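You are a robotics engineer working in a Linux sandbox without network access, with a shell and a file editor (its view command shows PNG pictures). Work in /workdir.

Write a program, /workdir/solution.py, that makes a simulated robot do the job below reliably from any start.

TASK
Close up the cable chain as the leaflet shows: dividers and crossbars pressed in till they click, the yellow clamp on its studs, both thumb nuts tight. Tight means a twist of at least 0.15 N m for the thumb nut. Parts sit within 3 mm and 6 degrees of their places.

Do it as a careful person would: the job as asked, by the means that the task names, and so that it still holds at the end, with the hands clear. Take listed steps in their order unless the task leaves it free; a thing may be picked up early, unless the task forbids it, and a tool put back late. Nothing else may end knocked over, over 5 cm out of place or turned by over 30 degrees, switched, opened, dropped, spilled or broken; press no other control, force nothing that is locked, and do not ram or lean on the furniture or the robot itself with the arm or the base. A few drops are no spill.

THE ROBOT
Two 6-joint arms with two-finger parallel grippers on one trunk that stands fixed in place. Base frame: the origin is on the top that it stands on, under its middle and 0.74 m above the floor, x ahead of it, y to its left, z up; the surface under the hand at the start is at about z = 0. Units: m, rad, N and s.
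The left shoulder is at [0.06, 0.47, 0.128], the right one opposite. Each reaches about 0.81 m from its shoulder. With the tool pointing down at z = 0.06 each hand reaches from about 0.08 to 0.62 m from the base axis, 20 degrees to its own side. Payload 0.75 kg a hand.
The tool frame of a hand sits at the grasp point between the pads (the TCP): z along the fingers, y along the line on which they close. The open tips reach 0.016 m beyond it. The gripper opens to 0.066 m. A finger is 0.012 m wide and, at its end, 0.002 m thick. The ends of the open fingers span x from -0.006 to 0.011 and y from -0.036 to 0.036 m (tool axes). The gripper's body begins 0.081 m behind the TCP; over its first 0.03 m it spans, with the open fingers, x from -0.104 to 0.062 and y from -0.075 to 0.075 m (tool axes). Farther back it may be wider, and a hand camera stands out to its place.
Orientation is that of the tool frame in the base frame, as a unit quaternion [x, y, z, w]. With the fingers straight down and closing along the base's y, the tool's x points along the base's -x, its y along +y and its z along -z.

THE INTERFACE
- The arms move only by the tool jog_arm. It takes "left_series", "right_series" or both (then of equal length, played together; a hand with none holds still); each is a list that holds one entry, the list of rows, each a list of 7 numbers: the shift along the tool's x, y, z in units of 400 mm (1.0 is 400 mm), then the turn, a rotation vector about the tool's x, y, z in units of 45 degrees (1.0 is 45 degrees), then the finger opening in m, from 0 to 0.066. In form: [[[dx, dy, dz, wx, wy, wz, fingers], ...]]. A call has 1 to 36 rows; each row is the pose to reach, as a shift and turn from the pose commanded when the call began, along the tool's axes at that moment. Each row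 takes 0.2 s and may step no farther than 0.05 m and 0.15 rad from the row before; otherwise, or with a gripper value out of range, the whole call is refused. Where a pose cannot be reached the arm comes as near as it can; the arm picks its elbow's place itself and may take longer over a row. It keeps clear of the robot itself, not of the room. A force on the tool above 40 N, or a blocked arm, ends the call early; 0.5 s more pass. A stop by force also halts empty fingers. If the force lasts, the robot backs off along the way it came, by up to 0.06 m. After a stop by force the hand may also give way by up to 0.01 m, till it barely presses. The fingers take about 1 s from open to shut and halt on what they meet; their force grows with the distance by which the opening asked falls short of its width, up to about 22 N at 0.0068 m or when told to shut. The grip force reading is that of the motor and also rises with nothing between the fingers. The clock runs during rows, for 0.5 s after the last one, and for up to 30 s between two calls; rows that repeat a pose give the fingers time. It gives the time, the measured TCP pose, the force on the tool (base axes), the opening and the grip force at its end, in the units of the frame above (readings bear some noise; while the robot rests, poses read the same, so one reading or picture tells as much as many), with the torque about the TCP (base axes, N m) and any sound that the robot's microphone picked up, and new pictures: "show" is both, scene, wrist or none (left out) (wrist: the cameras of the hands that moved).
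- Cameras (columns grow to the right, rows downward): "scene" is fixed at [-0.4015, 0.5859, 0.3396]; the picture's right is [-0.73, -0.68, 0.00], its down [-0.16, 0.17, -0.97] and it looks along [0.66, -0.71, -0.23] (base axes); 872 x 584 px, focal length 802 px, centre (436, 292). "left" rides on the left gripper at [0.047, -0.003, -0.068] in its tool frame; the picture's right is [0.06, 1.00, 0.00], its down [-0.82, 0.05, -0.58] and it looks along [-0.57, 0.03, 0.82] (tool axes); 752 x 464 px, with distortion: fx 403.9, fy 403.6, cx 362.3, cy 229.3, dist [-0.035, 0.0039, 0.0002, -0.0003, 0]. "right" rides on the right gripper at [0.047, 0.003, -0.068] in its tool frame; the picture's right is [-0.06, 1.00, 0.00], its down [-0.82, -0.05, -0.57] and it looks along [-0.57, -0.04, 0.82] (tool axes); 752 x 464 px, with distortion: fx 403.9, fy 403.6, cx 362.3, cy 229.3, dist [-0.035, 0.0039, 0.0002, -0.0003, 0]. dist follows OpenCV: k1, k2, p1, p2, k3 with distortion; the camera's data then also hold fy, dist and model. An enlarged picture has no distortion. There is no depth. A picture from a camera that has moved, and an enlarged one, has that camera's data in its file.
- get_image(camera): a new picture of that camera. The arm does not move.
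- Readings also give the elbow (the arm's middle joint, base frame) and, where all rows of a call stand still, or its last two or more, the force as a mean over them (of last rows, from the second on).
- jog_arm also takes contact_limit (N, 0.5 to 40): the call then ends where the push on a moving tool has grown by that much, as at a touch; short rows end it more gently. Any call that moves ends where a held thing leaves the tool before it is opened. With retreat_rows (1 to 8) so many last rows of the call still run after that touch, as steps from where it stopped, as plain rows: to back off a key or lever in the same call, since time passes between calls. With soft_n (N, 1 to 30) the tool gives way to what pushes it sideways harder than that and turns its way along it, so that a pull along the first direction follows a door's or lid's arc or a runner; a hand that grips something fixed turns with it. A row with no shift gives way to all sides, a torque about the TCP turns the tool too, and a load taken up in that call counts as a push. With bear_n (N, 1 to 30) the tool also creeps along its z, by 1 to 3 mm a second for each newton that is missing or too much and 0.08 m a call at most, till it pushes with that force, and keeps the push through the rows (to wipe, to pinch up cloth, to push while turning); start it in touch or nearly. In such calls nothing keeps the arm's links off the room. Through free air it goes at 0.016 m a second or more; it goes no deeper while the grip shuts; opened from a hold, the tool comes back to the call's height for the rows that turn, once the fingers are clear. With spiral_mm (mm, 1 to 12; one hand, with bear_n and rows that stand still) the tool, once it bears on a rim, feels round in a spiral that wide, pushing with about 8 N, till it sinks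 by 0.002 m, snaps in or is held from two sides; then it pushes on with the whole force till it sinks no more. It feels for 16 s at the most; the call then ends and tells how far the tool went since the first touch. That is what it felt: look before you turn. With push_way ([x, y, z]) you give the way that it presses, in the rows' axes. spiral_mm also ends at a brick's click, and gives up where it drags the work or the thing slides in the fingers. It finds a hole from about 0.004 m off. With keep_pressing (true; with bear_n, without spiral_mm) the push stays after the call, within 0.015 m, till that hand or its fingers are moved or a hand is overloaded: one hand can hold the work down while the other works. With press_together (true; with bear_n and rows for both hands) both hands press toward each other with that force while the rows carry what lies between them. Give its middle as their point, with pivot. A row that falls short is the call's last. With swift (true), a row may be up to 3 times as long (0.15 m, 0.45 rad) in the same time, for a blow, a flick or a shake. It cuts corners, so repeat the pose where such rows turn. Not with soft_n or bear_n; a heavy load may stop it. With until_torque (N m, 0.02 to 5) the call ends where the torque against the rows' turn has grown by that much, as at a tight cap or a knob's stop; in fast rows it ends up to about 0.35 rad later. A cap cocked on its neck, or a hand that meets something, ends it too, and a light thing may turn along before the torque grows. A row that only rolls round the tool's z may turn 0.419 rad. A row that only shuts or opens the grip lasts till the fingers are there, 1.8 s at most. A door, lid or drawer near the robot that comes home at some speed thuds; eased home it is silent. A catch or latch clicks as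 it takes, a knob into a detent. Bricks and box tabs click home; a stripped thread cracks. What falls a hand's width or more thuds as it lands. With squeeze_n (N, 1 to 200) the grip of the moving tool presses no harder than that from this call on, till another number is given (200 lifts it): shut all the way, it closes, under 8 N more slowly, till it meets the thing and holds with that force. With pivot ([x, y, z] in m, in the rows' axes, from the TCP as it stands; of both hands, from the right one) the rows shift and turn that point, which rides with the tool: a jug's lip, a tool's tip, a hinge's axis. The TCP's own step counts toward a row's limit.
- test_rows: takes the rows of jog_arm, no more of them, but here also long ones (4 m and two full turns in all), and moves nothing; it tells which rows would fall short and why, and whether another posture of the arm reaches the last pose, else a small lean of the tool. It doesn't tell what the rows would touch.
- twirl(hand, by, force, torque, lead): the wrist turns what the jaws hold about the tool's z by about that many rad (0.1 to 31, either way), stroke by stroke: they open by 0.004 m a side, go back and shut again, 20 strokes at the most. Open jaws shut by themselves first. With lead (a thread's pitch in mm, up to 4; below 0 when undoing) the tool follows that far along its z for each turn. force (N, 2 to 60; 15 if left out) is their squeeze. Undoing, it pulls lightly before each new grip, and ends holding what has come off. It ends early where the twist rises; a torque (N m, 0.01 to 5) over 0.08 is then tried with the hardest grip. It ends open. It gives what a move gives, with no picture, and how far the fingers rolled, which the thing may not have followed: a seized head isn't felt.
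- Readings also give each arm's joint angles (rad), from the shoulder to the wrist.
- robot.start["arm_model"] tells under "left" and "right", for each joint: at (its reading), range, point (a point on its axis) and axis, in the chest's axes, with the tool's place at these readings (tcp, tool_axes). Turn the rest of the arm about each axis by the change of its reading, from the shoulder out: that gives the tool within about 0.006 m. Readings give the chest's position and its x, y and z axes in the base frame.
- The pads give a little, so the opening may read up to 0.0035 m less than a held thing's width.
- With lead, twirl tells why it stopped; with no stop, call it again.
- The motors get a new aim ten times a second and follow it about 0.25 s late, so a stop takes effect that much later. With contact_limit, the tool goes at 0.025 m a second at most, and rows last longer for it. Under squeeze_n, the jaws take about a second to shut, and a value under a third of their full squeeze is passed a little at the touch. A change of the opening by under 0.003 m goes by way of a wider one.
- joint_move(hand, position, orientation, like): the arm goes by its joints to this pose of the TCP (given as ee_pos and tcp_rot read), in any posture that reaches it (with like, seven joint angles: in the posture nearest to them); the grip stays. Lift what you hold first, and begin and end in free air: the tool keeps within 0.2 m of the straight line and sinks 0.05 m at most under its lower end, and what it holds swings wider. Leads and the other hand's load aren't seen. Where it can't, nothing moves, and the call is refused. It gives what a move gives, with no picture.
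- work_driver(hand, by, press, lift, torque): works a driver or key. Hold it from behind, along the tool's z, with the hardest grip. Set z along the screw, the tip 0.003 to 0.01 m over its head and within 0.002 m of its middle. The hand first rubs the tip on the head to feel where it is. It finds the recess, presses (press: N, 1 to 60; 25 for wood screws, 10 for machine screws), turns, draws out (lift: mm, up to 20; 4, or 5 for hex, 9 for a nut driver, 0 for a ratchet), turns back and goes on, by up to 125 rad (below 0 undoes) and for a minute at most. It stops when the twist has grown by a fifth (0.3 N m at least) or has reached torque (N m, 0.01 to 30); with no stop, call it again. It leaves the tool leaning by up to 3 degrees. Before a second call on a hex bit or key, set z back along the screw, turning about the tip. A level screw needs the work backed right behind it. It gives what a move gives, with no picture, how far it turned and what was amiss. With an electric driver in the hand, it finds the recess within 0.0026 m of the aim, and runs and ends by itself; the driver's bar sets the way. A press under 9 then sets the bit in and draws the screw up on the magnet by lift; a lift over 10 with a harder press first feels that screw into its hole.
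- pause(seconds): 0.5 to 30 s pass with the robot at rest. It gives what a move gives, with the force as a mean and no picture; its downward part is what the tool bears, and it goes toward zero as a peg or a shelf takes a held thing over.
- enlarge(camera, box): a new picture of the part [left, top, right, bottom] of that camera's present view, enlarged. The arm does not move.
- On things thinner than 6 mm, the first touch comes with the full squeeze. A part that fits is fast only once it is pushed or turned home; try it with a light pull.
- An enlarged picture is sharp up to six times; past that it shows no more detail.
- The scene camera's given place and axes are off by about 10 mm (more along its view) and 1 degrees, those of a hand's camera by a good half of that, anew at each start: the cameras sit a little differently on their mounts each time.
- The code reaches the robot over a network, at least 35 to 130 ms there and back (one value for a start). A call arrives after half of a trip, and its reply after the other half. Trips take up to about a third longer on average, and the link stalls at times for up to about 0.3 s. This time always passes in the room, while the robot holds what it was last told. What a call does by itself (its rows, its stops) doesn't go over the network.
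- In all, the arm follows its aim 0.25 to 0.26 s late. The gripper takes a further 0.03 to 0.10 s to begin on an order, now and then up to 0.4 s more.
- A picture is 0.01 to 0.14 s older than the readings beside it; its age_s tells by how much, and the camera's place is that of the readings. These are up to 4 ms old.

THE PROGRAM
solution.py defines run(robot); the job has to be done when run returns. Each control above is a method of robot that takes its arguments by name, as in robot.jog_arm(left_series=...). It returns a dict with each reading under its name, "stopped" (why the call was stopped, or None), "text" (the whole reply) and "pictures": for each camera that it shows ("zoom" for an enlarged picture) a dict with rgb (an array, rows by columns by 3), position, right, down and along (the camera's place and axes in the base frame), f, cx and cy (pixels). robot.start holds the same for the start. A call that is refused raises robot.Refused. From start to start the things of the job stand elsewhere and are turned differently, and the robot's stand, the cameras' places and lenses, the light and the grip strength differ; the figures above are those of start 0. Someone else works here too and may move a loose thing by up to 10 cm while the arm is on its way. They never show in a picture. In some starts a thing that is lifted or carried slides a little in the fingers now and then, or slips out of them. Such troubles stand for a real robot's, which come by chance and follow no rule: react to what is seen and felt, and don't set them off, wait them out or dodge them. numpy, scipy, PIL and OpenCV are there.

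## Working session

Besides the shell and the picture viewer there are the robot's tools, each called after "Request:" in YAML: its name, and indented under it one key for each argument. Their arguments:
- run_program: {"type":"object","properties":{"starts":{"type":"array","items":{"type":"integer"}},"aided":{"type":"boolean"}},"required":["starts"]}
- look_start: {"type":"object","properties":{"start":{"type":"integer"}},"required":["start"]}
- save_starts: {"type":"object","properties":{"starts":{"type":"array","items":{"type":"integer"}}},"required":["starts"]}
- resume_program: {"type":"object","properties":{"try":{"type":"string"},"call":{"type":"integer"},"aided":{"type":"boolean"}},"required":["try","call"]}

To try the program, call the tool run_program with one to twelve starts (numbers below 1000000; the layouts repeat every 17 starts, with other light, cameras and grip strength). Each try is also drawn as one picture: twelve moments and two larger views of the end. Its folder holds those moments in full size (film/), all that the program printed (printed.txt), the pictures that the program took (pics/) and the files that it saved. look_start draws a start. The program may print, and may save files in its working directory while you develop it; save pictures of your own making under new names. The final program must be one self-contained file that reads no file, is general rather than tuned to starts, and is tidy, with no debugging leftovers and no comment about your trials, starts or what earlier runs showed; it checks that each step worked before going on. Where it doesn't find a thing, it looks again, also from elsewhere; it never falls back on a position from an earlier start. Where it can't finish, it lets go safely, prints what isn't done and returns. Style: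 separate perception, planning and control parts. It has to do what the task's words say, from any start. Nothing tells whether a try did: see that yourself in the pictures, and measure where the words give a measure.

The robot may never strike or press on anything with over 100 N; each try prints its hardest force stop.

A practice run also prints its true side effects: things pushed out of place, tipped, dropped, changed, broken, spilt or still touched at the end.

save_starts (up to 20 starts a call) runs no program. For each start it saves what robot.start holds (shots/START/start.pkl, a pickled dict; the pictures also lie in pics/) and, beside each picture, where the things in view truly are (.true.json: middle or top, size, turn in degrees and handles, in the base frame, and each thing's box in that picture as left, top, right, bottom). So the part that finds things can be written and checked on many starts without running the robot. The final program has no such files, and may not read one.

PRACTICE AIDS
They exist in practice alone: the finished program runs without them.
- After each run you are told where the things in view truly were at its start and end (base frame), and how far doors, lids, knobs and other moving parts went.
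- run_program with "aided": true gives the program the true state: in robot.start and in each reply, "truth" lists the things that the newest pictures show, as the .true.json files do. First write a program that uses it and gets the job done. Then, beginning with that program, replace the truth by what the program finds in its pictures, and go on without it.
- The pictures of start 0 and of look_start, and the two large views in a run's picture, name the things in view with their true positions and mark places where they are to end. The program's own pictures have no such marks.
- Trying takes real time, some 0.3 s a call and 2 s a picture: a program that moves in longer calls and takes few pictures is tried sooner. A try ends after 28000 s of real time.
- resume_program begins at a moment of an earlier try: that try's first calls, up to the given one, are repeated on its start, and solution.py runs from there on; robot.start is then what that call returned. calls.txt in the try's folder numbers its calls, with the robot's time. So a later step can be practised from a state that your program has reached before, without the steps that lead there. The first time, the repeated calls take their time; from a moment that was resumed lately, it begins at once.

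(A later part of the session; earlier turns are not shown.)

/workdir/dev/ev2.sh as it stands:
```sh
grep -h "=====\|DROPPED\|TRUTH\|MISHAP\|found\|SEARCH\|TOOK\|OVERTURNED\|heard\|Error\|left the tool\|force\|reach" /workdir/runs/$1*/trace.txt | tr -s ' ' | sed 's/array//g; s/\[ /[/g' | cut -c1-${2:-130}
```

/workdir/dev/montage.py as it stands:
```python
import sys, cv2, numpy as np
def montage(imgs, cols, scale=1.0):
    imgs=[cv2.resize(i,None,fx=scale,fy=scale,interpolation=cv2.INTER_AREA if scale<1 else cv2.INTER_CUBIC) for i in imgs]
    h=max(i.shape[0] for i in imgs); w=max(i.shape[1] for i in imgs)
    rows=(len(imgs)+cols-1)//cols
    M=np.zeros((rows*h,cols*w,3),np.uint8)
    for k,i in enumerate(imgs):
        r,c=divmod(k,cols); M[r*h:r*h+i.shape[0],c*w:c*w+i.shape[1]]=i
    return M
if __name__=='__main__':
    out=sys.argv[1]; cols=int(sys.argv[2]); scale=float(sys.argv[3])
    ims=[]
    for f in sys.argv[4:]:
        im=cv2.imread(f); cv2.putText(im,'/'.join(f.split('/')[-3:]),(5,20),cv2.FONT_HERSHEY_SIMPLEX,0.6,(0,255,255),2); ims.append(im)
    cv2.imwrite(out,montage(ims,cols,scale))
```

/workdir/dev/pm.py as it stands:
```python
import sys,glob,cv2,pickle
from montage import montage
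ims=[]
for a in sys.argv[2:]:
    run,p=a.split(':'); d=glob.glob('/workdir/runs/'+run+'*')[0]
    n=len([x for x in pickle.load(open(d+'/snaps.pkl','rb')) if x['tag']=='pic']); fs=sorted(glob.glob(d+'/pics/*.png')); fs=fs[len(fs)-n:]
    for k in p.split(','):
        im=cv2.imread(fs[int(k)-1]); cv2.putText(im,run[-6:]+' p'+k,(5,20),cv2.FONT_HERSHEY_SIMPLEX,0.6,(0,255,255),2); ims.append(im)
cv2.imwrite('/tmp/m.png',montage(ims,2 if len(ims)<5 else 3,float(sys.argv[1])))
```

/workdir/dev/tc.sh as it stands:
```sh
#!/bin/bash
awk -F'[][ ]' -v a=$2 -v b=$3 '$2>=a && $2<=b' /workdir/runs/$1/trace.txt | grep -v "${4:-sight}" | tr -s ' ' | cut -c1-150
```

Request:
run_program:
  starts: [243,244,245,246,247,248,249,250,251,252,253,254]

```text
start 243: the program ran to its end; ended at 871 s after 598 calls; force stops 0; side effects: none; picture: runs/065_start243/film.png
truly, at the start (base frame, m): hose clamp middle [0.232, -0.249, 0.009], turned 117.0 degrees; hose divider middle [0.255, 0.085, 0.026], turned 0.0 degrees; hose divider middle [0.255, 0.041, 0.026], turned 0.0 degrees; hose divider middle [0.255, -0.003, 0.026], turned 0.0 degrees; hose divider middle [0.255, -0.047, 0.026], turned 0.0 degrees; hose divider middle [0.255, -0.091, 0.026], turned 0.0 degrees; hose divider middle [0.255, -0.135, 0.026], turned 0.0 degrees; crossbar middle [0.217, 0.213, 0.004], turned 27.0 degrees; crossbar middle [0.303, 0.302, 0.012], turned 0.0 degrees; crossbar middle [0.35, 0.302, 0.012], turned 1.0 degrees; crossbar middle [0.404, 0.306, 0.012], turned 3.0 degrees; crossbar middle [0.484, 0.241, 0.009], turned 1.0 degrees; thumb nut middle [0.116, 0.025, 0.008], turned 146.0 degrees; thumb nut middle [0.097, -0.238, 0.008], turned -167.0 degrees; cable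 chain leaflet middle [0.614, -0.098, 0.133], turned -96.0 degrees
truly, at the end (base frame, m): hose clamp middle [0.405, -0.24, 0.025], turned -90.0 degrees; hose divider middle [0.422, 0.065, 0.023], turned -90.0 degrees; hose divider middle [0.388, 0.065, 0.023], turned 90.0 degrees; hose divider middle [0.388, -0.175, 0.023], turned -90.0 degrees; hose divider middle [0.422, -0.055, 0.023], turned 90.0 degrees; hose divider middle [0.388, -0.055, 0.023], turned 90.0 degrees; hose divider middle [0.422, -0.175, 0.023], turned -90.0 degrees; crossbar middle [0.405, -0.175, 0.05], turned 90.0 degrees; crossbar middle [0.405, 0.065, 0.05], turned 90.0 degrees; crossbar middle [0.405, 0.005, 0.05], turned 90.0 degrees; crossbar middle [0.405, -0.115, 0.05], turned -90.0 degrees; crossbar middle [0.405, -0.055, 0.05], turned 90.0 degrees; thumb nut middle [0.463, -0.24, 0.042], turned 113.0 degrees; thumb nut middle [0.347, -0.24, 0.042], turned 173.0 degrees
right arm stopped in row 7 (right hand): the held thing left the tool; the commanded pose is now the measured one
a thumb nut is not where it was
The cable chain is closed up.
calls 598 pics 91 cpu 85

start 244: the program ran to its end; ended at 864 s after 569 calls; force stops 0; side effects: none; picture: runs/065_start244/film.png
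truly, at the start (base frame, m): hose clamp middle [0.238, -0.248, 0.009], turned 5.0 degrees; hose divider middle [0.255, 0.135, 0.026], turned 0.0 degrees; hose divider middle [0.255, 0.091, 0.026], turned 0.0 degrees; hose divider middle [0.255, 0.047, 0.026], turned 0.0 degrees; hose divider middle [0.255, 0.003, 0.026], turned 0.0 degrees; hose divider middle [0.255, -0.041, 0.026], turned 0.0 degrees; hose divider middle [0.255, -0.085, 0.026], turned 0.0 degrees; crossbar middle [0.166, 0.341, 0.004], turned 33.0 degrees; crossbar middle [0.289, 0.357, 0.012], turned 3.0 degrees; crossbar middle [0.35, 0.352, 0.012], turned 1.0 degrees; crossbar middle [0.402, 0.354, 0.012], turned -2.0 degrees; crossbar middle [0.53, 0.323, 0.004], turned -17.0 degrees; thumb nut middle [0.296, 0.063, 0.008], turned -90.0 degrees; thumb nut middle [0.314, -0.127, 0.008], turned 20.0 degrees; cable chain leaflet middle [0.598, 0.024, 0.133], turned -84.0 degrees
truly, at the end (base frame, m): hose clamp middle [0.405, -0.19, 0.025], turned 90.0 degrees; hose divider middle [0.422, 0.115, 0.023], turned -90.0 degrees; hose divider middle [0.388, 0.115, 0.023], turned 90.0 degrees; hose divider middle [0.388, -0.125, 0.023], turned -89.0 degrees; hose divider middle [0.422, -0.005, 0.023], turned 90.0 degrees; hose divider middle [0.388, -0.005, 0.023], turned 90.0 degrees; hose divider middle [0.422, -0.125, 0.023], turned 90.0 degrees; crossbar middle [0.405, 0.055, 0.05], turned -90.0 degrees; crossbar middle [0.405, -0.125, 0.05], turned -90.0 degrees; crossbar middle [0.405, -0.065, 0.05], turned -90.0 degrees; crossbar middle [0.405, -0.005, 0.05], turned 90.0 degrees; crossbar middle [0.405, 0.115, 0.05], turned 90.0 degrees; thumb nut middle [0.463, -0.19, 0.042], turned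 -161.0 degrees; thumb nut middle [0.347, -0.19, 0.042], turned -97.0 degrees
The cable chain is closed up.
calls 569 pics 84 cpu 79

start 245: the program ran to its end; ended at 924 s after 593 calls; force stops 0; side effects: none; picture: runs/065_start245/film.png
truly, at the start (base frame, m): hose clamp middle [0.17, -0.343, 0.009], turned 172.0 degrees; hose divider middle [0.205, 0.085, 0.026], turned 0.0 degrees; hose divider middle [0.205, 0.041, 0.026], turned 0.0 degrees; hose divider middle [0.205, -0.003, 0.026], turned 0.0 degrees; hose divider middle [0.205, -0.047, 0.026], turned 0.0 degrees; hose divider middle [0.205, -0.091, 0.026], turned 0.0 degrees; hose divider middle [0.205, -0.135, 0.026], turned 0.0 degrees; crossbar middle [0.085, 0.288, 0.004], turned 6.0 degrees; crossbar middle [0.166, 0.252, 0.01], turned -22.0 degrees; crossbar middle [0.3, 0.302, 0.012], turned 1.0 degrees; crossbar middle [0.349, 0.302, 0.012], turned -2.0 degrees; crossbar middle [0.505, 0.307, 0.004], turned -8.0 degrees; thumb nut middle [0.409, -0.367, 0.008], turned -16.0 degrees; thumb nut middle [0.205, -0.22, 0.008], turned 9.0 degrees; cable chain leaflet middle [0.596, -0.077, 0.133], turned -88.0 degrees
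truly, at the end (base frame, m): hose clamp middle [0.355, -0.24, 0.025], turned 90.0 degrees; hose divider middle [0.372, 0.065, 0.023], turned -90.0 degrees; hose divider middle [0.372, -0.055, 0.023], turned 90.0 degrees; hose divider middle [0.372, -0.175, 0.023], turned -90.0 degrees; crossbar middle [0.355, 0.065, 0.05], turned 90.0 degrees; crossbar middle [0.355, -0.175, 0.05], turned 90.0 degrees; crossbar middle [0.355, -0.115, 0.05], turned -90.0 degrees; crossbar middle [0.355, -0.055, 0.05], turned 90.0 degrees; crossbar middle [0.355, 0.005, 0.05], turned 90.0 degrees; thumb nut middle [0.413, -0.24, 0.042], turned -99.0 degrees; thumb nut middle [0.297, -0.24, 0.042], turned -133.0 degrees
right arm stopped in row 19 (right hand): the held thing left the tool; the commanded pose is now the measured one
the clamp does not go home
a thumb nut is not where it was
The cable chain is closed up.
calls 593 pics 100 cpu 94

start 246: the program ran to its end; ended at 893 s after 519 calls; force stops 0; side effects: none; picture: runs/065_start246/film.png
truly, at the start (base frame, m): hose clamp middle [0.12, -0.181, 0.009], turned 62.0 degrees; hose divider middle [0.255, 0.235, 0.026], turned 0.0 degrees; hose divider middle [0.255, 0.191, 0.026], turned 0.0 degrees; hose divider middle [0.255, 0.147, 0.026], turned 0.0 degrees; hose divider middle [0.255, 0.103, 0.026], turned 0.0 degrees; hose divider middle [0.255, 0.059, 0.026], turned 0.0 degrees; hose divider middle [0.255, 0.015, 0.026], turned 0.0 degrees; crossbar middle [0.152, 0.319, 0.004], turned 23.0 degrees; crossbar middle [0.229, 0.392, 0.009], turned -10.0 degrees; crossbar middle [0.349, 0.454, 0.012], turned 2.0 degrees; crossbar middle [0.518, 0.357, 0.004], turned 0.0 degrees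; crossbar middle [0.498, 0.493, 0.004], turned 22.0 degrees; thumb nut middle [0.487, 0.09, 0.008], turned -88.0 degrees; thumb nut middle [0.419, -0.237, 0.008], turned -150.0 degrees; cable chain leaflet middle [0.644, 0.1, 0.133], turned -90.0 degrees
truly, at the end (base frame, m): hose clamp middle [0.405, -0.09, 0.025], turned -90.0 degrees; hose divider middle [0.388, 0.095, 0.023], turned 90.0 degrees; crossbar middle [0.405, 0.155, 0.05], turned 90.0 degrees; crossbar middle [0.405, 0.095, 0.05], turned -90.0 degrees; crossbar middle [0.405, 0.215, 0.05], turned 90.0 degrees; crossbar middle [0.405, -0.025, 0.05], turned 90.0 degrees; crossbar middle [0.405, 0.035, 0.05], turned -90.0 degrees; thumb nut middle [0.463, -0.09, 0.042], turned 126.0 degrees; thumb nut middle [0.347, -0.09, 0.042], turned 82.0 degrees
The cable chain is closed up.
calls 519 pics 90 cpu 96

start 247: the program ran to its end; ended at 805 s after 572 calls; force stops 0; side effects: none; picture: runs/065_start247/film.png
truly, at the start (base frame, m): hose clamp middle [0.23, -0.188, 0.009], turned -16.0 degrees; hose divider middle [0.255, 0.141, 0.026], turned 0.0 degrees; hose divider middle [0.255, 0.097, 0.026], turned 0.0 degrees; hose divider middle [0.255, 0.053, 0.026], turned 0.0 degrees; hose divider middle [0.255, 0.009, 0.026], turned 0.0 degrees; hose divider middle [0.255, -0.035, 0.026], turned 0.0 degrees; crossbar middle [0.15, 0.305, 0.004], turned 15.0 degrees; crossbar middle [0.237, 0.343, 0.01], turned -4.0 degrees; crossbar middle [0.35, 0.402, 0.012], turned 1.0 degrees; crossbar middle [0.39, 0.402, 0.012], turned 1.0 degrees; crossbar middle [0.513, 0.359, 0.004], turned -13.0 degrees; thumb nut middle [0.397, -0.23, 0.008], turned -55.0 degrees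; thumb nut middle [0.403, -0.348, 0.008], turned 15.0 degrees; cable chain leaflet middle [0.605, -0.028, 0.133], turned -84.0 degrees
truly, at the end (base frame, m): hose clamp middle [0.405, -0.141, 0.025], turned 90.0 degrees; hose divider middle [0.422, 0.165, 0.023], turned -90.0 degrees; hose divider middle [0.388, 0.165, 0.023], turned 90.0 degrees; hose divider middle [0.388, -0.075, 0.023], turned 89.0 degrees; hose divider middle [0.422, 0.045, 0.023], turned -90.0 degrees; hose divider middle [0.388, 0.045, 0.023], turned -90.0 degrees; hose divider middle [0.422, -0.075, 0.023], turned 90.0 degrees; crossbar middle [0.405, 0.165, 0.05], turned 90.0 degrees; crossbar middle [0.405, 0.045, 0.05], turned -90.0 degrees; crossbar middle [0.405, -0.075, 0.05], turned 90.0 degrees; crossbar middle [0.405, 0.105, 0.05], turned 90.0 degrees; crossbar middle [0.405, -0.015, 0.05], turned 90.0 degrees; thumb nut middle [0.347, -0.14, 0.042], turned 173.0 degrees; thumb nut middle [0.463, -0.14, 0.042], turned -74.0 degrees
The cable chain is closed up.
calls 572 pics 84 cpu 67

start 248: the program ran to its end; ended at 869 s after 551 calls; force stops 0; side effects: none; picture: runs/065_start248/film.png
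truly, at the start (base frame, m): hose clamp middle [0.215, -0.337, 0.009], turned -164.0 degrees; hose divider middle [0.155, 0.035, 0.026], turned 0.0 degrees; hose divider middle [0.155, -0.009, 0.026], turned 0.0 degrees; hose divider middle [0.155, -0.053, 0.026], turned 0.0 degrees; hose divider middle [0.155, -0.097, 0.026], turned 0.0 degrees; hose divider middle [0.155, -0.141, 0.026], turned 0.0 degrees; hose divider middle [0.155, -0.185, 0.026], turned 0.0 degrees; crossbar middle [0.061, 0.249, 0.004], turned -12.0 degrees; crossbar middle [0.198, 0.258, 0.012], turned 0.0 degrees; crossbar middle [0.257, 0.254, 0.012], turned 2.0 degrees; crossbar middle [0.301, 0.256, 0.012], turned -4.0 degrees; crossbar middle [0.48, 0.222, 0.004], turned -4.0 degrees; thumb nut middle [0.38, -0.091, 0.008], turned -8.0 degrees; thumb nut middle [0.335, -0.385, 0.008], turned -176.0 degrees; cable chain leaflet middle [0.541, -0.068, 0.133], turned -91.0 degrees
truly, at the end (base frame, m): hose clamp middle [0.305, -0.289, 0.025], turned -90.0 degrees; hose divider middle [0.322, 0.015, 0.023], turned -90.0 degrees; hose divider middle [0.288, 0.015, 0.023], turned 90.0 degrees; hose divider middle [0.288, -0.225, 0.023], turned -90.0 degrees; hose divider middle [0.322, -0.105, 0.023], turned 90.0 degrees; hose divider middle [0.288, -0.105, 0.023], turned -90.0 degrees; hose divider middle [0.322, -0.225, 0.023], turned -90.0 degrees; crossbar middle [0.305, -0.105, 0.05], turned -90.0 degrees; crossbar middle [0.305, 0.015, 0.05], turned 90.0 degrees; crossbar middle [0.305, -0.225, 0.05], turned 90.0 degrees; crossbar middle [0.305, -0.165, 0.05], turned -90.0 degrees; crossbar middle [0.305, -0.045, 0.05], turned 90.0 degrees; thumb nut middle [0.363, -0.29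, 0.042], turned -102.0 degrees; thumb nut middle [0.247, -0.29, 0.042], turned 80.0 degrees; cable chain leaflet middle [0.541, -0.068, 0.133], turned -91.0 degrees
left arm stopped in row 9 (left hand): the held thing left the tool; the commanded pose is now the measured one
a crossbar is not where it was
The cable chain is closed up.
calls 551 pics 93 cpu 100

start 249: the program ran to its end; ended at 840 s after 532 calls; force stops 0; side effects: none; picture: runs/065_start249/film.png
truly, at the start (base frame, m): hose clamp middle [0.483, -0.406, 0.009], turned 159.0 degrees; hose divider middle [0.255, 0.085, 0.026], turned 0.0 degrees; hose divider middle [0.255, 0.041, 0.026], turned 0.0 degrees; hose divider middle [0.255, -0.003, 0.026], turned 0.0 degrees; hose divider middle [0.255, -0.047, 0.026], turned 0.0 degrees; hose divider middle [0.255, -0.091, 0.026], turned 0.0 degrees; hose divider middle [0.255, -0.135, 0.026], turned 0.0 degrees; crossbar middle [0.152, 0.291, 0.004], turned -37.0 degrees; crossbar middle [0.298, 0.308, 0.012], turned 0.0 degrees; crossbar middle [0.36, 0.308, 0.012], turned 1.0 degrees; crossbar middle [0.402, 0.308, 0.012], turned -1.0 degrees; crossbar middle [0.55, 0.314, 0.004], turned 7.0 degrees; thumb nut middle [0.331, -0.325, 0.008], turned -158.0 degrees; thumb nut middle [0.33, -0.406, 0.008], turned 131.0 degrees; cable chain leaflet middle [0.635, -0.051, 0.133], turned -88.0 degrees
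truly, at the end (base frame, m): hose clamp middle [0.405, -0.24, 0.025], turned 90.0 degrees; hose divider middle [0.422, 0.065, 0.023], turned -90.0 degrees; hose divider middle [0.388, 0.065, 0.023], turned -90.0 degrees; hose divider middle [0.388, -0.175, 0.023], turned 90.0 degrees; hose divider middle [0.422, -0.055, 0.023], turned 90.0 degrees; hose divider middle [0.388, -0.055, 0.023], turned -90.0 degrees; hose divider middle [0.422, -0.175, 0.023], turned -90.0 degrees; crossbar middle [0.405, 0.065, 0.05], turned -90.0 degrees; crossbar middle [0.405, -0.175, 0.05], turned -90.0 degrees; crossbar middle [0.405, -0.115, 0.05], turned -90.0 degrees; crossbar middle [0.405, -0.055, 0.05], turned 90.0 degrees; crossbar middle [0.405, 0.005, 0.05], turned 90.0 degrees; thumb nut middle [0.347, -0.24, 0.042], turned -99.0 degrees; thumb nut middle [0.463, -0.24, 0.042], turned 50.0 degrees
The cable chain is closed up.
calls 532 pics 94 cpu 93

start 250: the program ran to its end; ended at 927 s after 622 calls; force stops 0; side effects: none; picture: runs/065_start250/film.png
truly, at the start (base frame, m): hose clamp middle [0.219, -0.393, 0.009], turned 39.0 degrees; hose divider middle [0.155, 0.135, 0.026], turned 0.0 degrees; hose divider middle [0.155, 0.091, 0.026], turned 0.0 degrees; hose divider middle [0.155, 0.047, 0.026], turned 0.0 degrees; hose divider middle [0.155, 0.003, 0.026], turned 0.0 degrees; hose divider middle [0.155, -0.041, 0.026], turned 0.0 degrees; hose divider middle [0.155, -0.085, 0.026], turned 0.0 degrees; crossbar middle [0.042, 0.255, 0.004], turned 2.0 degrees; crossbar middle [0.183, 0.353, 0.012], turned -2.0 degrees; crossbar middle [0.25, 0.355, 0.012], turned 0.0 degrees; crossbar middle [0.302, 0.358, 0.012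], turned -1.0 degrees; crossbar middle [0.474, 0.324, 0.004], turned -11.0 degrees; thumb nut middle [0.44, -0.408, 0.008], turned -75.0 degrees; thumb nut middle [0.071, -0.046, 0.008], turned 128.0 degrees; cable chain leaflet middle [0.507, -0.11, 0.133], turned -95.0 degrees
truly, at the end (base frame, m): hose clamp middle [0.305, -0.19, 0.025], turned 90.0 degrees; hose divider middle [0.322, 0.115, 0.023], turned -90.0 degrees; hose divider middle [0.288, 0.115, 0.023], turned 90.0 degrees; hose divider middle [0.288, -0.125, 0.023], turned -90.0 degrees; hose divider middle [0.322, -0.005, 0.023], turned 91.0 degrees; hose divider middle [0.288, -0.005, 0.023], turned -90.0 degrees; hose divider middle [0.322, -0.125, 0.023], turned -90.0 degrees; crossbar middle [0.305, 0.055, 0.05], turned 90.0 degrees; crossbar middle [0.305, 0.115, 0.05], turned 90.0 degrees; crossbar middle [0.305, -0.065, 0.05], turned -90.0 degrees; crossbar middle [0.305, -0.125, 0.05], turned -90.0 degrees; crossbar middle [0.305, -0.005, 0.05], turned -90.0 degrees; thumb nut middle [0.247, -0.19, 0.042], turned 113.0 degrees; thumb nut middle [0.363, -0.19, 0.042], turned 7.0 degrees; cable chain leaflet middle [0.507, -0.11, 0.133], turned -95.0 degrees
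left arm stopped in row 7 (left hand): the held thing left the tool; the commanded pose is now the measured one
left arm stopped in row 3 (left hand): the held thing left the tool; the commanded pose is now the measured one
the crossbar slipped out
The cable chain is closed up.
calls 622 pics 93 cpu 99

start 251: the program ran to its end; ended at 808 s after 526 calls; force stops 0; side effects: none; picture: runs/065_start251/film.png
truly, at the start (base frame, m): hose clamp middle [0.354, -0.321, 0.009], turned -51.0 degrees; hose divider middle [0.205, 0.135, 0.026], turned 0.0 degrees; hose divider middle [0.205, 0.091, 0.026], turned 0.0 degrees; hose divider middle [0.205, 0.047, 0.026], turned 0.0 degrees; hose divider middle [0.205, 0.003, 0.026], turned 0.0 degrees; hose divider middle [0.205, -0.041, 0.026], turned 0.0 degrees; hose divider middle [0.205, -0.085, 0.026], turned 0.0 degrees; crossbar middle [0.175, 0.278, 0.008], turned 22.0 degrees; crossbar middle [0.248, 0.358, 0.012], turned 0.0 degrees; crossbar middle [0.286, 0.354, 0.012], turned 0.0 degrees; crossbar middle [0.352, 0.358, 0.012], turned -1.0 degrees; crossbar middle [0.53, 0.219, 0.004], turned -4.0 degrees; thumb nut middle [0.261, -0.256, 0.008], turned 166.0 degrees; thumb nut middle [0.072, -0.087, 0.008], turned 166.0 degrees; cable chain leaflet middle [0.59, -0.071, 0.133], turned -89.0 degrees
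truly, at the end (base frame, m): hose clamp middle [0.355, -0.19, 0.025], turned 89.0 degrees; hose divider middle [0.372, 0.115, 0.023], turned -90.0 degrees; hose divider middle [0.338, 0.115, 0.023], turned 89.0 degrees; hose divider middle [0.338, -0.125, 0.023], turned 90.0 degrees; hose divider middle [0.372, -0.005, 0.023], turned 90.0 degrees; hose divider middle [0.338, -0.005, 0.023], turned 90.0 degrees; hose divider middle [0.372, -0.125, 0.023], turned 90.0 degrees; crossbar middle [0.355, 0.115, 0.05], turned 90.0 degrees; crossbar middle [0.355, 0.055, 0.05], turned -90.0 degrees; crossbar middle [0.355, -0.005, 0.05], turned 90.0 degrees; crossbar middle [0.355, -0.125, 0.05], turned 90.0 degrees; crossbar middle [0.355, -0.065, 0.05], turned 90.0 degrees; thumb nut middle [0.297, -0.19, 0.042], turned 51.0 degrees; thumb nut middle [0.413, -0.19, 0.042], turned 51.0 degrees
The cable chain is closed up.
calls 526 pics 84 cpu 75

start 252: the program ran to its end; ended at 831 s after 513 calls; force stops 0; side effects: none; picture: runs/065_start252/film.png
truly, at the start (base frame, m): hose clamp middle [0.135, -0.265, 0.009], turned -175.0 degrees; hose divider middle [0.255, 0.035, 0.026], turned 0.0 degrees; hose divider middle [0.255, -0.009, 0.026], turned 0.0 degrees; hose divider middle [0.255, -0.053, 0.026], turned 0.0 degrees; hose divider middle [0.255, -0.097, 0.026], turned 0.0 degrees; hose divider middle [0.255, -0.141, 0.026], turned 0.0 degrees; hose divider middle [0.255, -0.185, 0.026], turned 0.0 degrees; crossbar middle [0.218, 0.173, 0.004], turned 27.0 degrees; crossbar middle [0.298, 0.258, 0.012], turned 0.0 degrees; crossbar middle [0.35, 0.252, 0.012], turned 1.0 degrees; crossbar middle [0.402, 0.258, 0.012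], turned -1.0 degrees; crossbar middle [0.539, 0.203, 0.004], turned 14.0 degrees; thumb nut middle [0.374, -0.464, 0.008], turned 135.0 degrees; thumb nut middle [0.178, -0.124, 0.008], turned 106.0 degrees
truly, at the end (base frame, m): hose clamp middle [0.405, -0.29, 0.025], turned 91.0 degrees; hose divider middle [0.422, 0.015, 0.023], turned -90.0 degrees; hose divider middle [0.388, 0.015, 0.023], turned 90.0 degrees; hose divider middle [0.388, -0.225, 0.023], turned -90.0 degrees; hose divider middle [0.422, -0.105, 0.023], turned 90.0 degrees; hose divider middle [0.388, -0.105, 0.023], turned 90.0 degrees; hose divider middle [0.422, -0.225, 0.023], turned -90.0 degrees; crossbar middle [0.405, -0.225, 0.05], turned -90.0 degrees; crossbar middle [0.405, -0.165, 0.05], turned 90.0 degrees; crossbar middle [0.405, -0.105, 0.05], turned -90.0 degrees; crossbar middle [0.405, 0.015, 0.05], turned 90.0 degrees; crossbar middle [0.405, -0.045, 0.05], turned 90.0 degrees; thumb nut middle [0.347, -0.29, 0.042], turned -155.0 degrees; thumb nut middle [0.463, -0.29, 0.042], turned 22.0 degrees
the crossbar slipped out
The cable chain is closed up.
calls 513 pics 90 cpu 88

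start 253: the program ran to its end; ended at 800 s after 546 calls; force stops 0; side effects: none; picture: runs/065_start253/film.png
truly, at the start (base frame, m): hose clamp middle [0.21, -0.258, 0.009], turned -75.0 degrees; hose divider middle [0.255, 0.135, 0.026], turned 0.0 degrees; hose divider middle [0.255, 0.091, 0.026], turned 0.0 degrees; hose divider middle [0.255, 0.047, 0.026], turned 0.0 degrees; hose divider middle [0.255, 0.003, 0.026], turned 0.0 degrees; hose divider middle [0.255, -0.041, 0.026], turned 0.0 degrees; hose divider middle [0.255, -0.085, 0.026], turned 0.0 degrees; crossbar middle [0.244, 0.281, 0.009], turned 10.0 degrees; crossbar middle [0.298, 0.358, 0.012], turned 0.0 degrees; crossbar middle [0.35, 0.352, 0.012], turned 1.0 degrees; crossbar middle [0.402, 0.358, 0.012], turned -1.0 degrees; crossbar middle [0.576, 0.316, 0.004], turned -12.0 degrees; thumb nut middle [0.319, -0.004, 0.008], turned 50.0 degrees; thumb nut middle [0.456, -0.356, 0.008], turned 102.0 degrees; cable chain leaflet middle [0.62, 0.016, 0.133], turned -91.0 degrees
truly, at the end (base frame, m): hose clamp middle [0.405, -0.19, 0.025], turned 90.0 degrees; hose divider middle [0.422, 0.115, 0.023], turned -90.0 degrees; hose divider middle [0.388, 0.115, 0.023], turned -90.0 degrees; hose divider middle [0.388, -0.125, 0.023], turned -89.0 degrees; hose divider middle [0.422, -0.005, 0.023], turned 90.0 degrees; hose divider middle [0.388, -0.005, 0.023], turned -90.0 degrees; hose divider middle [0.422, -0.125, 0.023], turned -90.0 degrees; crossbar middle [0.405, -0.125, 0.05], turned -90.0 degrees; crossbar middle [0.405, -0.065, 0.05], turned -90.0 degrees; crossbar middle [0.405, -0.005, 0.05], turned 90.0 degrees; crossbar middle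 [0.405, 0.055, 0.05], turned -90.0 degrees; crossbar middle [0.405, 0.115, 0.05], turned 90.0 degrees; thumb nut middle [0.347, -0.19, 0.042], turned -74.0 degrees; thumb nut middle [0.463, -0.19, 0.042], turned 18.0 degrees
The cable chain is closed up.
calls 546 pics 84 cpu 74

start 254: the program ran to its end; ended at 1470 s after 664 calls; force stops 0; side effects: none; picture: runs/065_start254/film.png
truly, at the start (base frame, m): hose clamp middle [0.446, -0.299, 0.009], turned -160.0 degrees; hose divider middle [0.155, 0.185, 0.026], turned 0.0 degrees; hose divider middle [0.155, 0.141, 0.026], turned 0.0 degrees; hose divider middle [0.155, 0.097, 0.026], turned 0.0 degrees; hose divider middle [0.155, 0.053, 0.026], turned 0.0 degrees; hose divider middle [0.155, 0.009, 0.026], turned 0.0 degrees; hose divider middle [0.155, -0.035, 0.026], turned 0.0 degrees; crossbar middle [0.072, 0.318, 0.004], turned 24.0 degrees; crossbar middle [0.198, 0.408, 0.012], turned 0.0 degrees; crossbar middle [0.242, 0.403, 0.012], turned 1.0 degrees; crossbar middle [0.302, 0.408, 0.012], turned -1.0 degrees; crossbar middle [0.423, 0.367, 0.004], turned -13.0 degrees; thumb nut middle [0.37, -0.235, 0.008], turned 99.0 degrees; thumb nut middle [0.394, -0.027, 0.008], turned -125.0 degrees; cable chain leaflet middle [0.55, 0.009, 0.133], turned -89.0 degrees
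truly, at the end (base frame, m): hose clamp middle [0.446, -0.299, 0.009], turned -160.0 degrees; hose divider middle [0.322, 0.165, 0.023], turned -90.0 degrees; hose divider middle [0.288, 0.165, 0.023], turned 90.0 degrees; hose divider middle [0.288, -0.075, 0.023], turned -90.0 degrees; hose divider middle [0.322, -0.075, 0.023], turned -90.0 degrees; crossbar middle [0.067, 0.372, 0.004], turned 24.0 degrees; crossbar middle [0.305, 0.105, 0.05], turned -90.0 degrees; crossbar middle [0.305, 0.045, 0.05], turned 90.0 degrees; crossbar middle [0.305, -0.015, 0.05], turned -90.0 degrees; crossbar middle [0.305, -0.075, 0.05], turned 90.0 degrees; thumb nut middle [0.37, -0.235, 0.008], turned 99.0 degrees; thumb nut middle [0.394, -0.027, 0.008], turned -125.0 degrees
a crossbar is not where it was
left arm is held up
left arm is held up
left arm is held up
left arm is held up
left arm is held up
left arm is held up
left arm is held up
left arm is held up
Not fitted: 1 crossbar(s), 1 clamp(s), 2 thumb nut(s).
calls 664 pics 166 cpu 298
```

```bash
cd /workdir/dev; ./ev2.sh 065_start254 | tail -50
```

```text
[89 157s p24] ! heard: snap
[92 160s p24] ===== divider [-17. -30. 23.]
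[110 188s p28] ! heard: snap
[113 191s p28] ===== divider [17. -150. 23.]
[131 214s p32] ! heard: snap
[134 217s p32] ===== divider [-17. -150. 23.]
[150 237s p36] ! heard: snap
[153 241s p36] ===== crossbar [0. -150. 50.]
[209 307s p46] ! heard: snap
[210 308s p46] ===== crossbar [0. -90. 50.]
[240 341s p51] ! heard: snap
[241 342s p51] ===== crossbar [0. -30. 50.]
[278 390s p56] ! heard: snap
[279 391s p56] ===== crossbar [0. 30. 50.]
[292 400s p58] MISHAP a crossbar is not where it was
[296 406s p58] ===== crossbar [0. 30. 50.]
[296 406s p58] SEARCH crossbar [-233.3 239.9 2.8]
[413 519s p70] ! heard: snap
[414 520s p70] ===== crossbar [0. 90. 50.]
[414 520s p70] SEARCH crossbar [-233.3 239.9 2.8]
[442 632s p82] ! left hand out of reach, approached as far as the arm can: row 8 (row 8: the arm would meet the robot's body; shor
[443 632s p82] MISHAP left arm is held up
[446 635s p82] ===== crossbar [0. 90. 50.]
[446 635s p82] SEARCH crossbar [-233.3 239.9 2.8]
[473 751s p94] ! left hand out of reach, approached as far as the arm can: row 8 (row 8: the arm would meet the robot's body; shor
[474 752s p94] MISHAP left arm is held up
[477 754s p94] ===== crossbar [0. 90. 50.]
[477 754s p94] SEARCH crossbar [-233.3 239.9 2.8]
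[504 871s p106] ! left hand out of reach, approached as far as the arm can: row 8 (row 8: the arm would meet the robot's body; sho
[505 872s p106] MISHAP left arm is held up
[508 874s p106] ===== crossbar [0. 90. 50.]
[508 874s p106] SEARCH crossbar [-233.3 239.9 2.8]
[535 990s p118] ! left hand out of reach, approached as far as the arm can: row 8 (row 8: the arm would meet the robot's body; sho
[536 991s p118] MISHAP left arm is held up
[539 993s p118] ===== crossbar [0. 90. 50.]
[539 993s p118] SEARCH crossbar [-233.3 239.9 2.8]
[566 1110s p130] ! left hand out of reach, approached as far as the arm can: row 8 (row 8: the arm would meet the robot's body; sh
[567 1110s p130] MISHAP left arm is held up
[570 1113s p130] ===== crossbar [0. 90. 50.]
[570 1113s p130] SEARCH crossbar [-233.3 239.9 2.8]
[597 1227s p142] ! left hand out of reach, approached as far as the arm can: row 8 (row 8: the arm would meet the robot's body; sh
[598 1228s p142] MISHAP left arm is held up
[601 1230s p142] ===== crossbar [0. 90. 50.]
[601 1230s p142] SEARCH crossbar [-233.3 239.9 2.8]
[628 1345s p154] ! left hand out of reach, approached as far as the arm can: row 8 (row 8: the arm would meet the robot's body; sh
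[629 1346s p154] MISHAP left arm is held up
[632 1348s p154] ===== crossbar [0. 90. 50.]
[632 1348s p154] SEARCH crossbar [-233.3 239.9 2.8]
[659 1463s p166] ! left hand out of reach, approached as far as the arm can: row 8 (row 8: the arm would meet the robot's body; sh
[660 1464s p166] MISHAP left arm is held up
```

View /workdir/runs/065_start254/film.png

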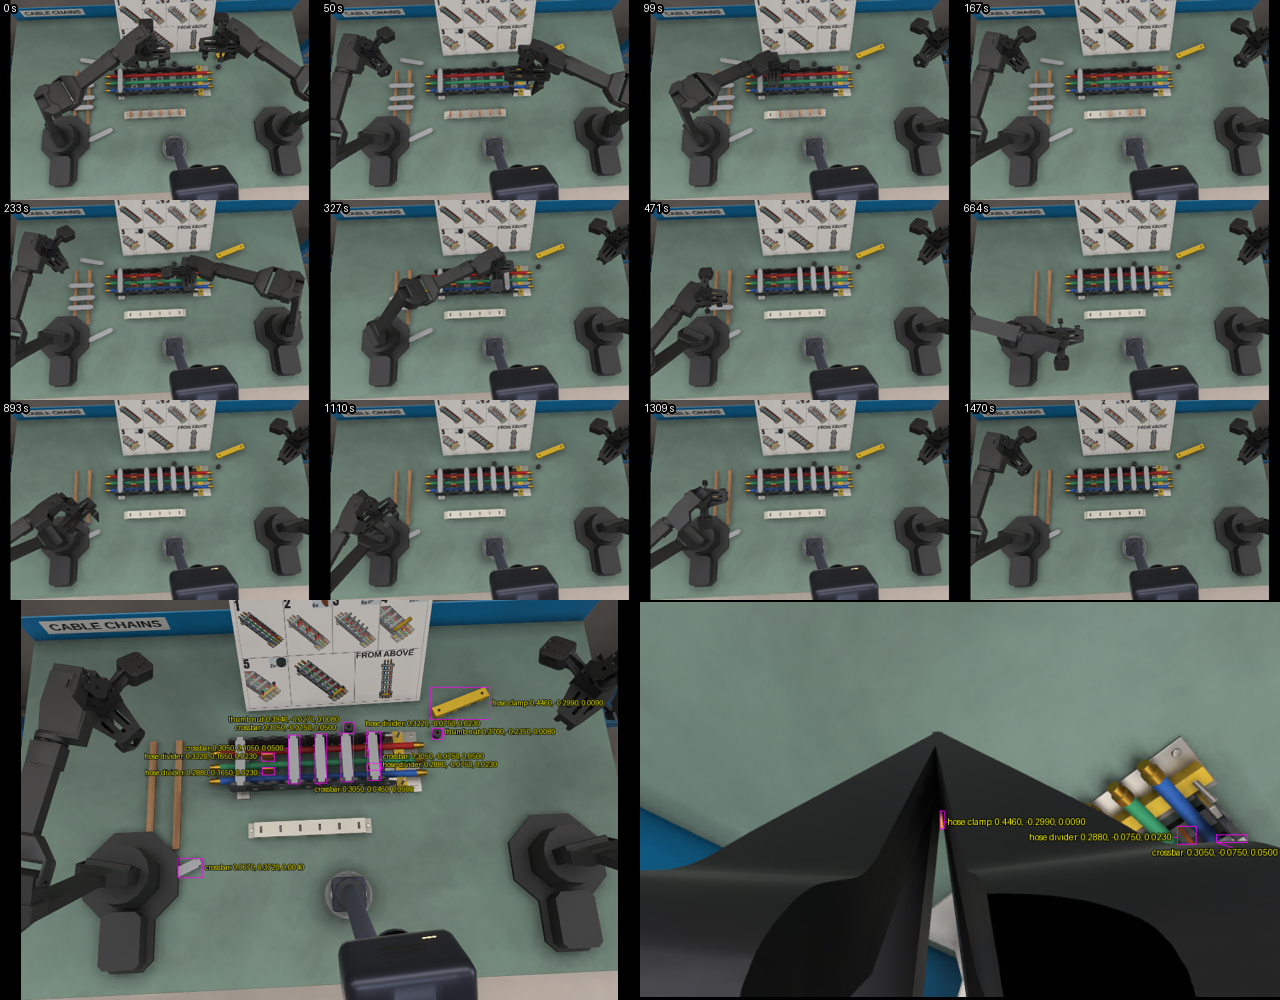

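```bash
cd /workdir/dev; ./tc.sh 065_start254 279 330 "NOTHING" | head -40; python3 pm.py 0.7 065_start254:57,58,59,60,61,62,71,72
```

```text
[279 391s p56] move l off [ 0.3 -0.2 -0.1] bias [ 1. 1. -4. -2. 2. 1.]
[279 391s p56] ===== crossbar [ 0. 30. 50.]
[280 391s p56] self-collision [-242.1 263.4 12.1]
[281 391s p56] self-collision [-224.8 224.1 12.7]
[283 391s p56] self-collision [-241. 260.9 11.5]
[284 391s p56] self-collision [-234.9 247. 14.4]
[285 391s p56] self-collision [-105.9 335.9 19.2]
[286 391s p56] self-collision [-106. 328.9 19.2]
[287 391s p56] self-collision [-106. 326.1 19.4]
[288 391s p56] approach left cost 2.7 margin 6 final True part [-233.2 243.7 1.4] hold [ 0. 6. -3.] yaw -66>0 lean 10
[289 398s p56] move l off [ 0.9 -1. 2.1] bias [ 1. 1. -2. 0. 1. 1.]
[290 398s p57] sight 0.66 77 [ 0.3 1.5 -0.7]
[290 398s p57] sight 0.67 80 [ 0.2 0.4 -2.6]
[290 398s p57] fit crossbar 0.97 243 at [-233.3 239.9 2.8] change [-1.5 -3.5 1.4 -1. 2.4 -0. ]
[291 400s p57] move l off [ 0.2 -0.7 0.9] bias [ 1. 2. -1. 0. -0. -2.]
[292 400s p58] sight 0.78 16 [ 1.6 2.3 -1.1]
[292 400s p58] sight 0.73 15 [ 0.8 2.4 -1.3]
[292 400s p58] fit crossbar NONE at [-233.3 239.9 2.8]
[292 400s p58] MISHAP a crossbar is not where it was
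[292 400s p58] RECOVER
[296 406s p58] move l off [-0.2 0.3 0.1] bias [ 0. -1. 0. 0. -1. 2.]
[296 406s p58] ===== crossbar [ 0. 30. 50.]
[296 406s p58] SEARCH crossbar [-233.3 239.9 2.8]
[297 412s p58] move l off [-0.7 -0.7 -0.6] bias [ 2. -2. 0. -2. -0. 3.]
[298 412s p59] sight 0.66 66 [ 3.8 1.9 -0.3]
[298 412s p59] sight 0.76 71 [ 5.9 2.8 -0.2]
[299 423s p59] move l off [1.2 0.4 1. ] bias [ 3. -0. 1. -0. -0. 3.]
[300 423s p60] sight 0.75 109 [-0.8 -0.1 0.9]
[300 423s p60] sight 0.75 110 [-0.5 -0.6 1.6]
[301 433s p60] move l off [-0.9 0.2 -0.6] bias [ 2. -0. 1. -2. -0. 2.]
[302 433s p61] sight 0.78 130 [ 1.5 1. -1. ]
[303 443s p61] move l off [0.9 0.3 0.2] bias [ 1. -0. 2. 2. 0. -1.]
[304 443s p62] sight 0.85 158 [ 1. -0.1 2.1]
[305 443s p62] self-collision [-105.9 335.9 19.2]
[306 443s p62] self-collision [-106. 328.9 19.2]
[307 443s p62] self-collision [-105.9 338.8 19.4]
[308 443s p62] self-collision [-106. 326.1 19.4]
[309 443s p62] self-collision [-105.9 333.2 18.5]
[310 443s p62] self-collision [-106. 331.7 18.5]
[311 443s p62] self-collision [-105.8 372.8 19.3]
```

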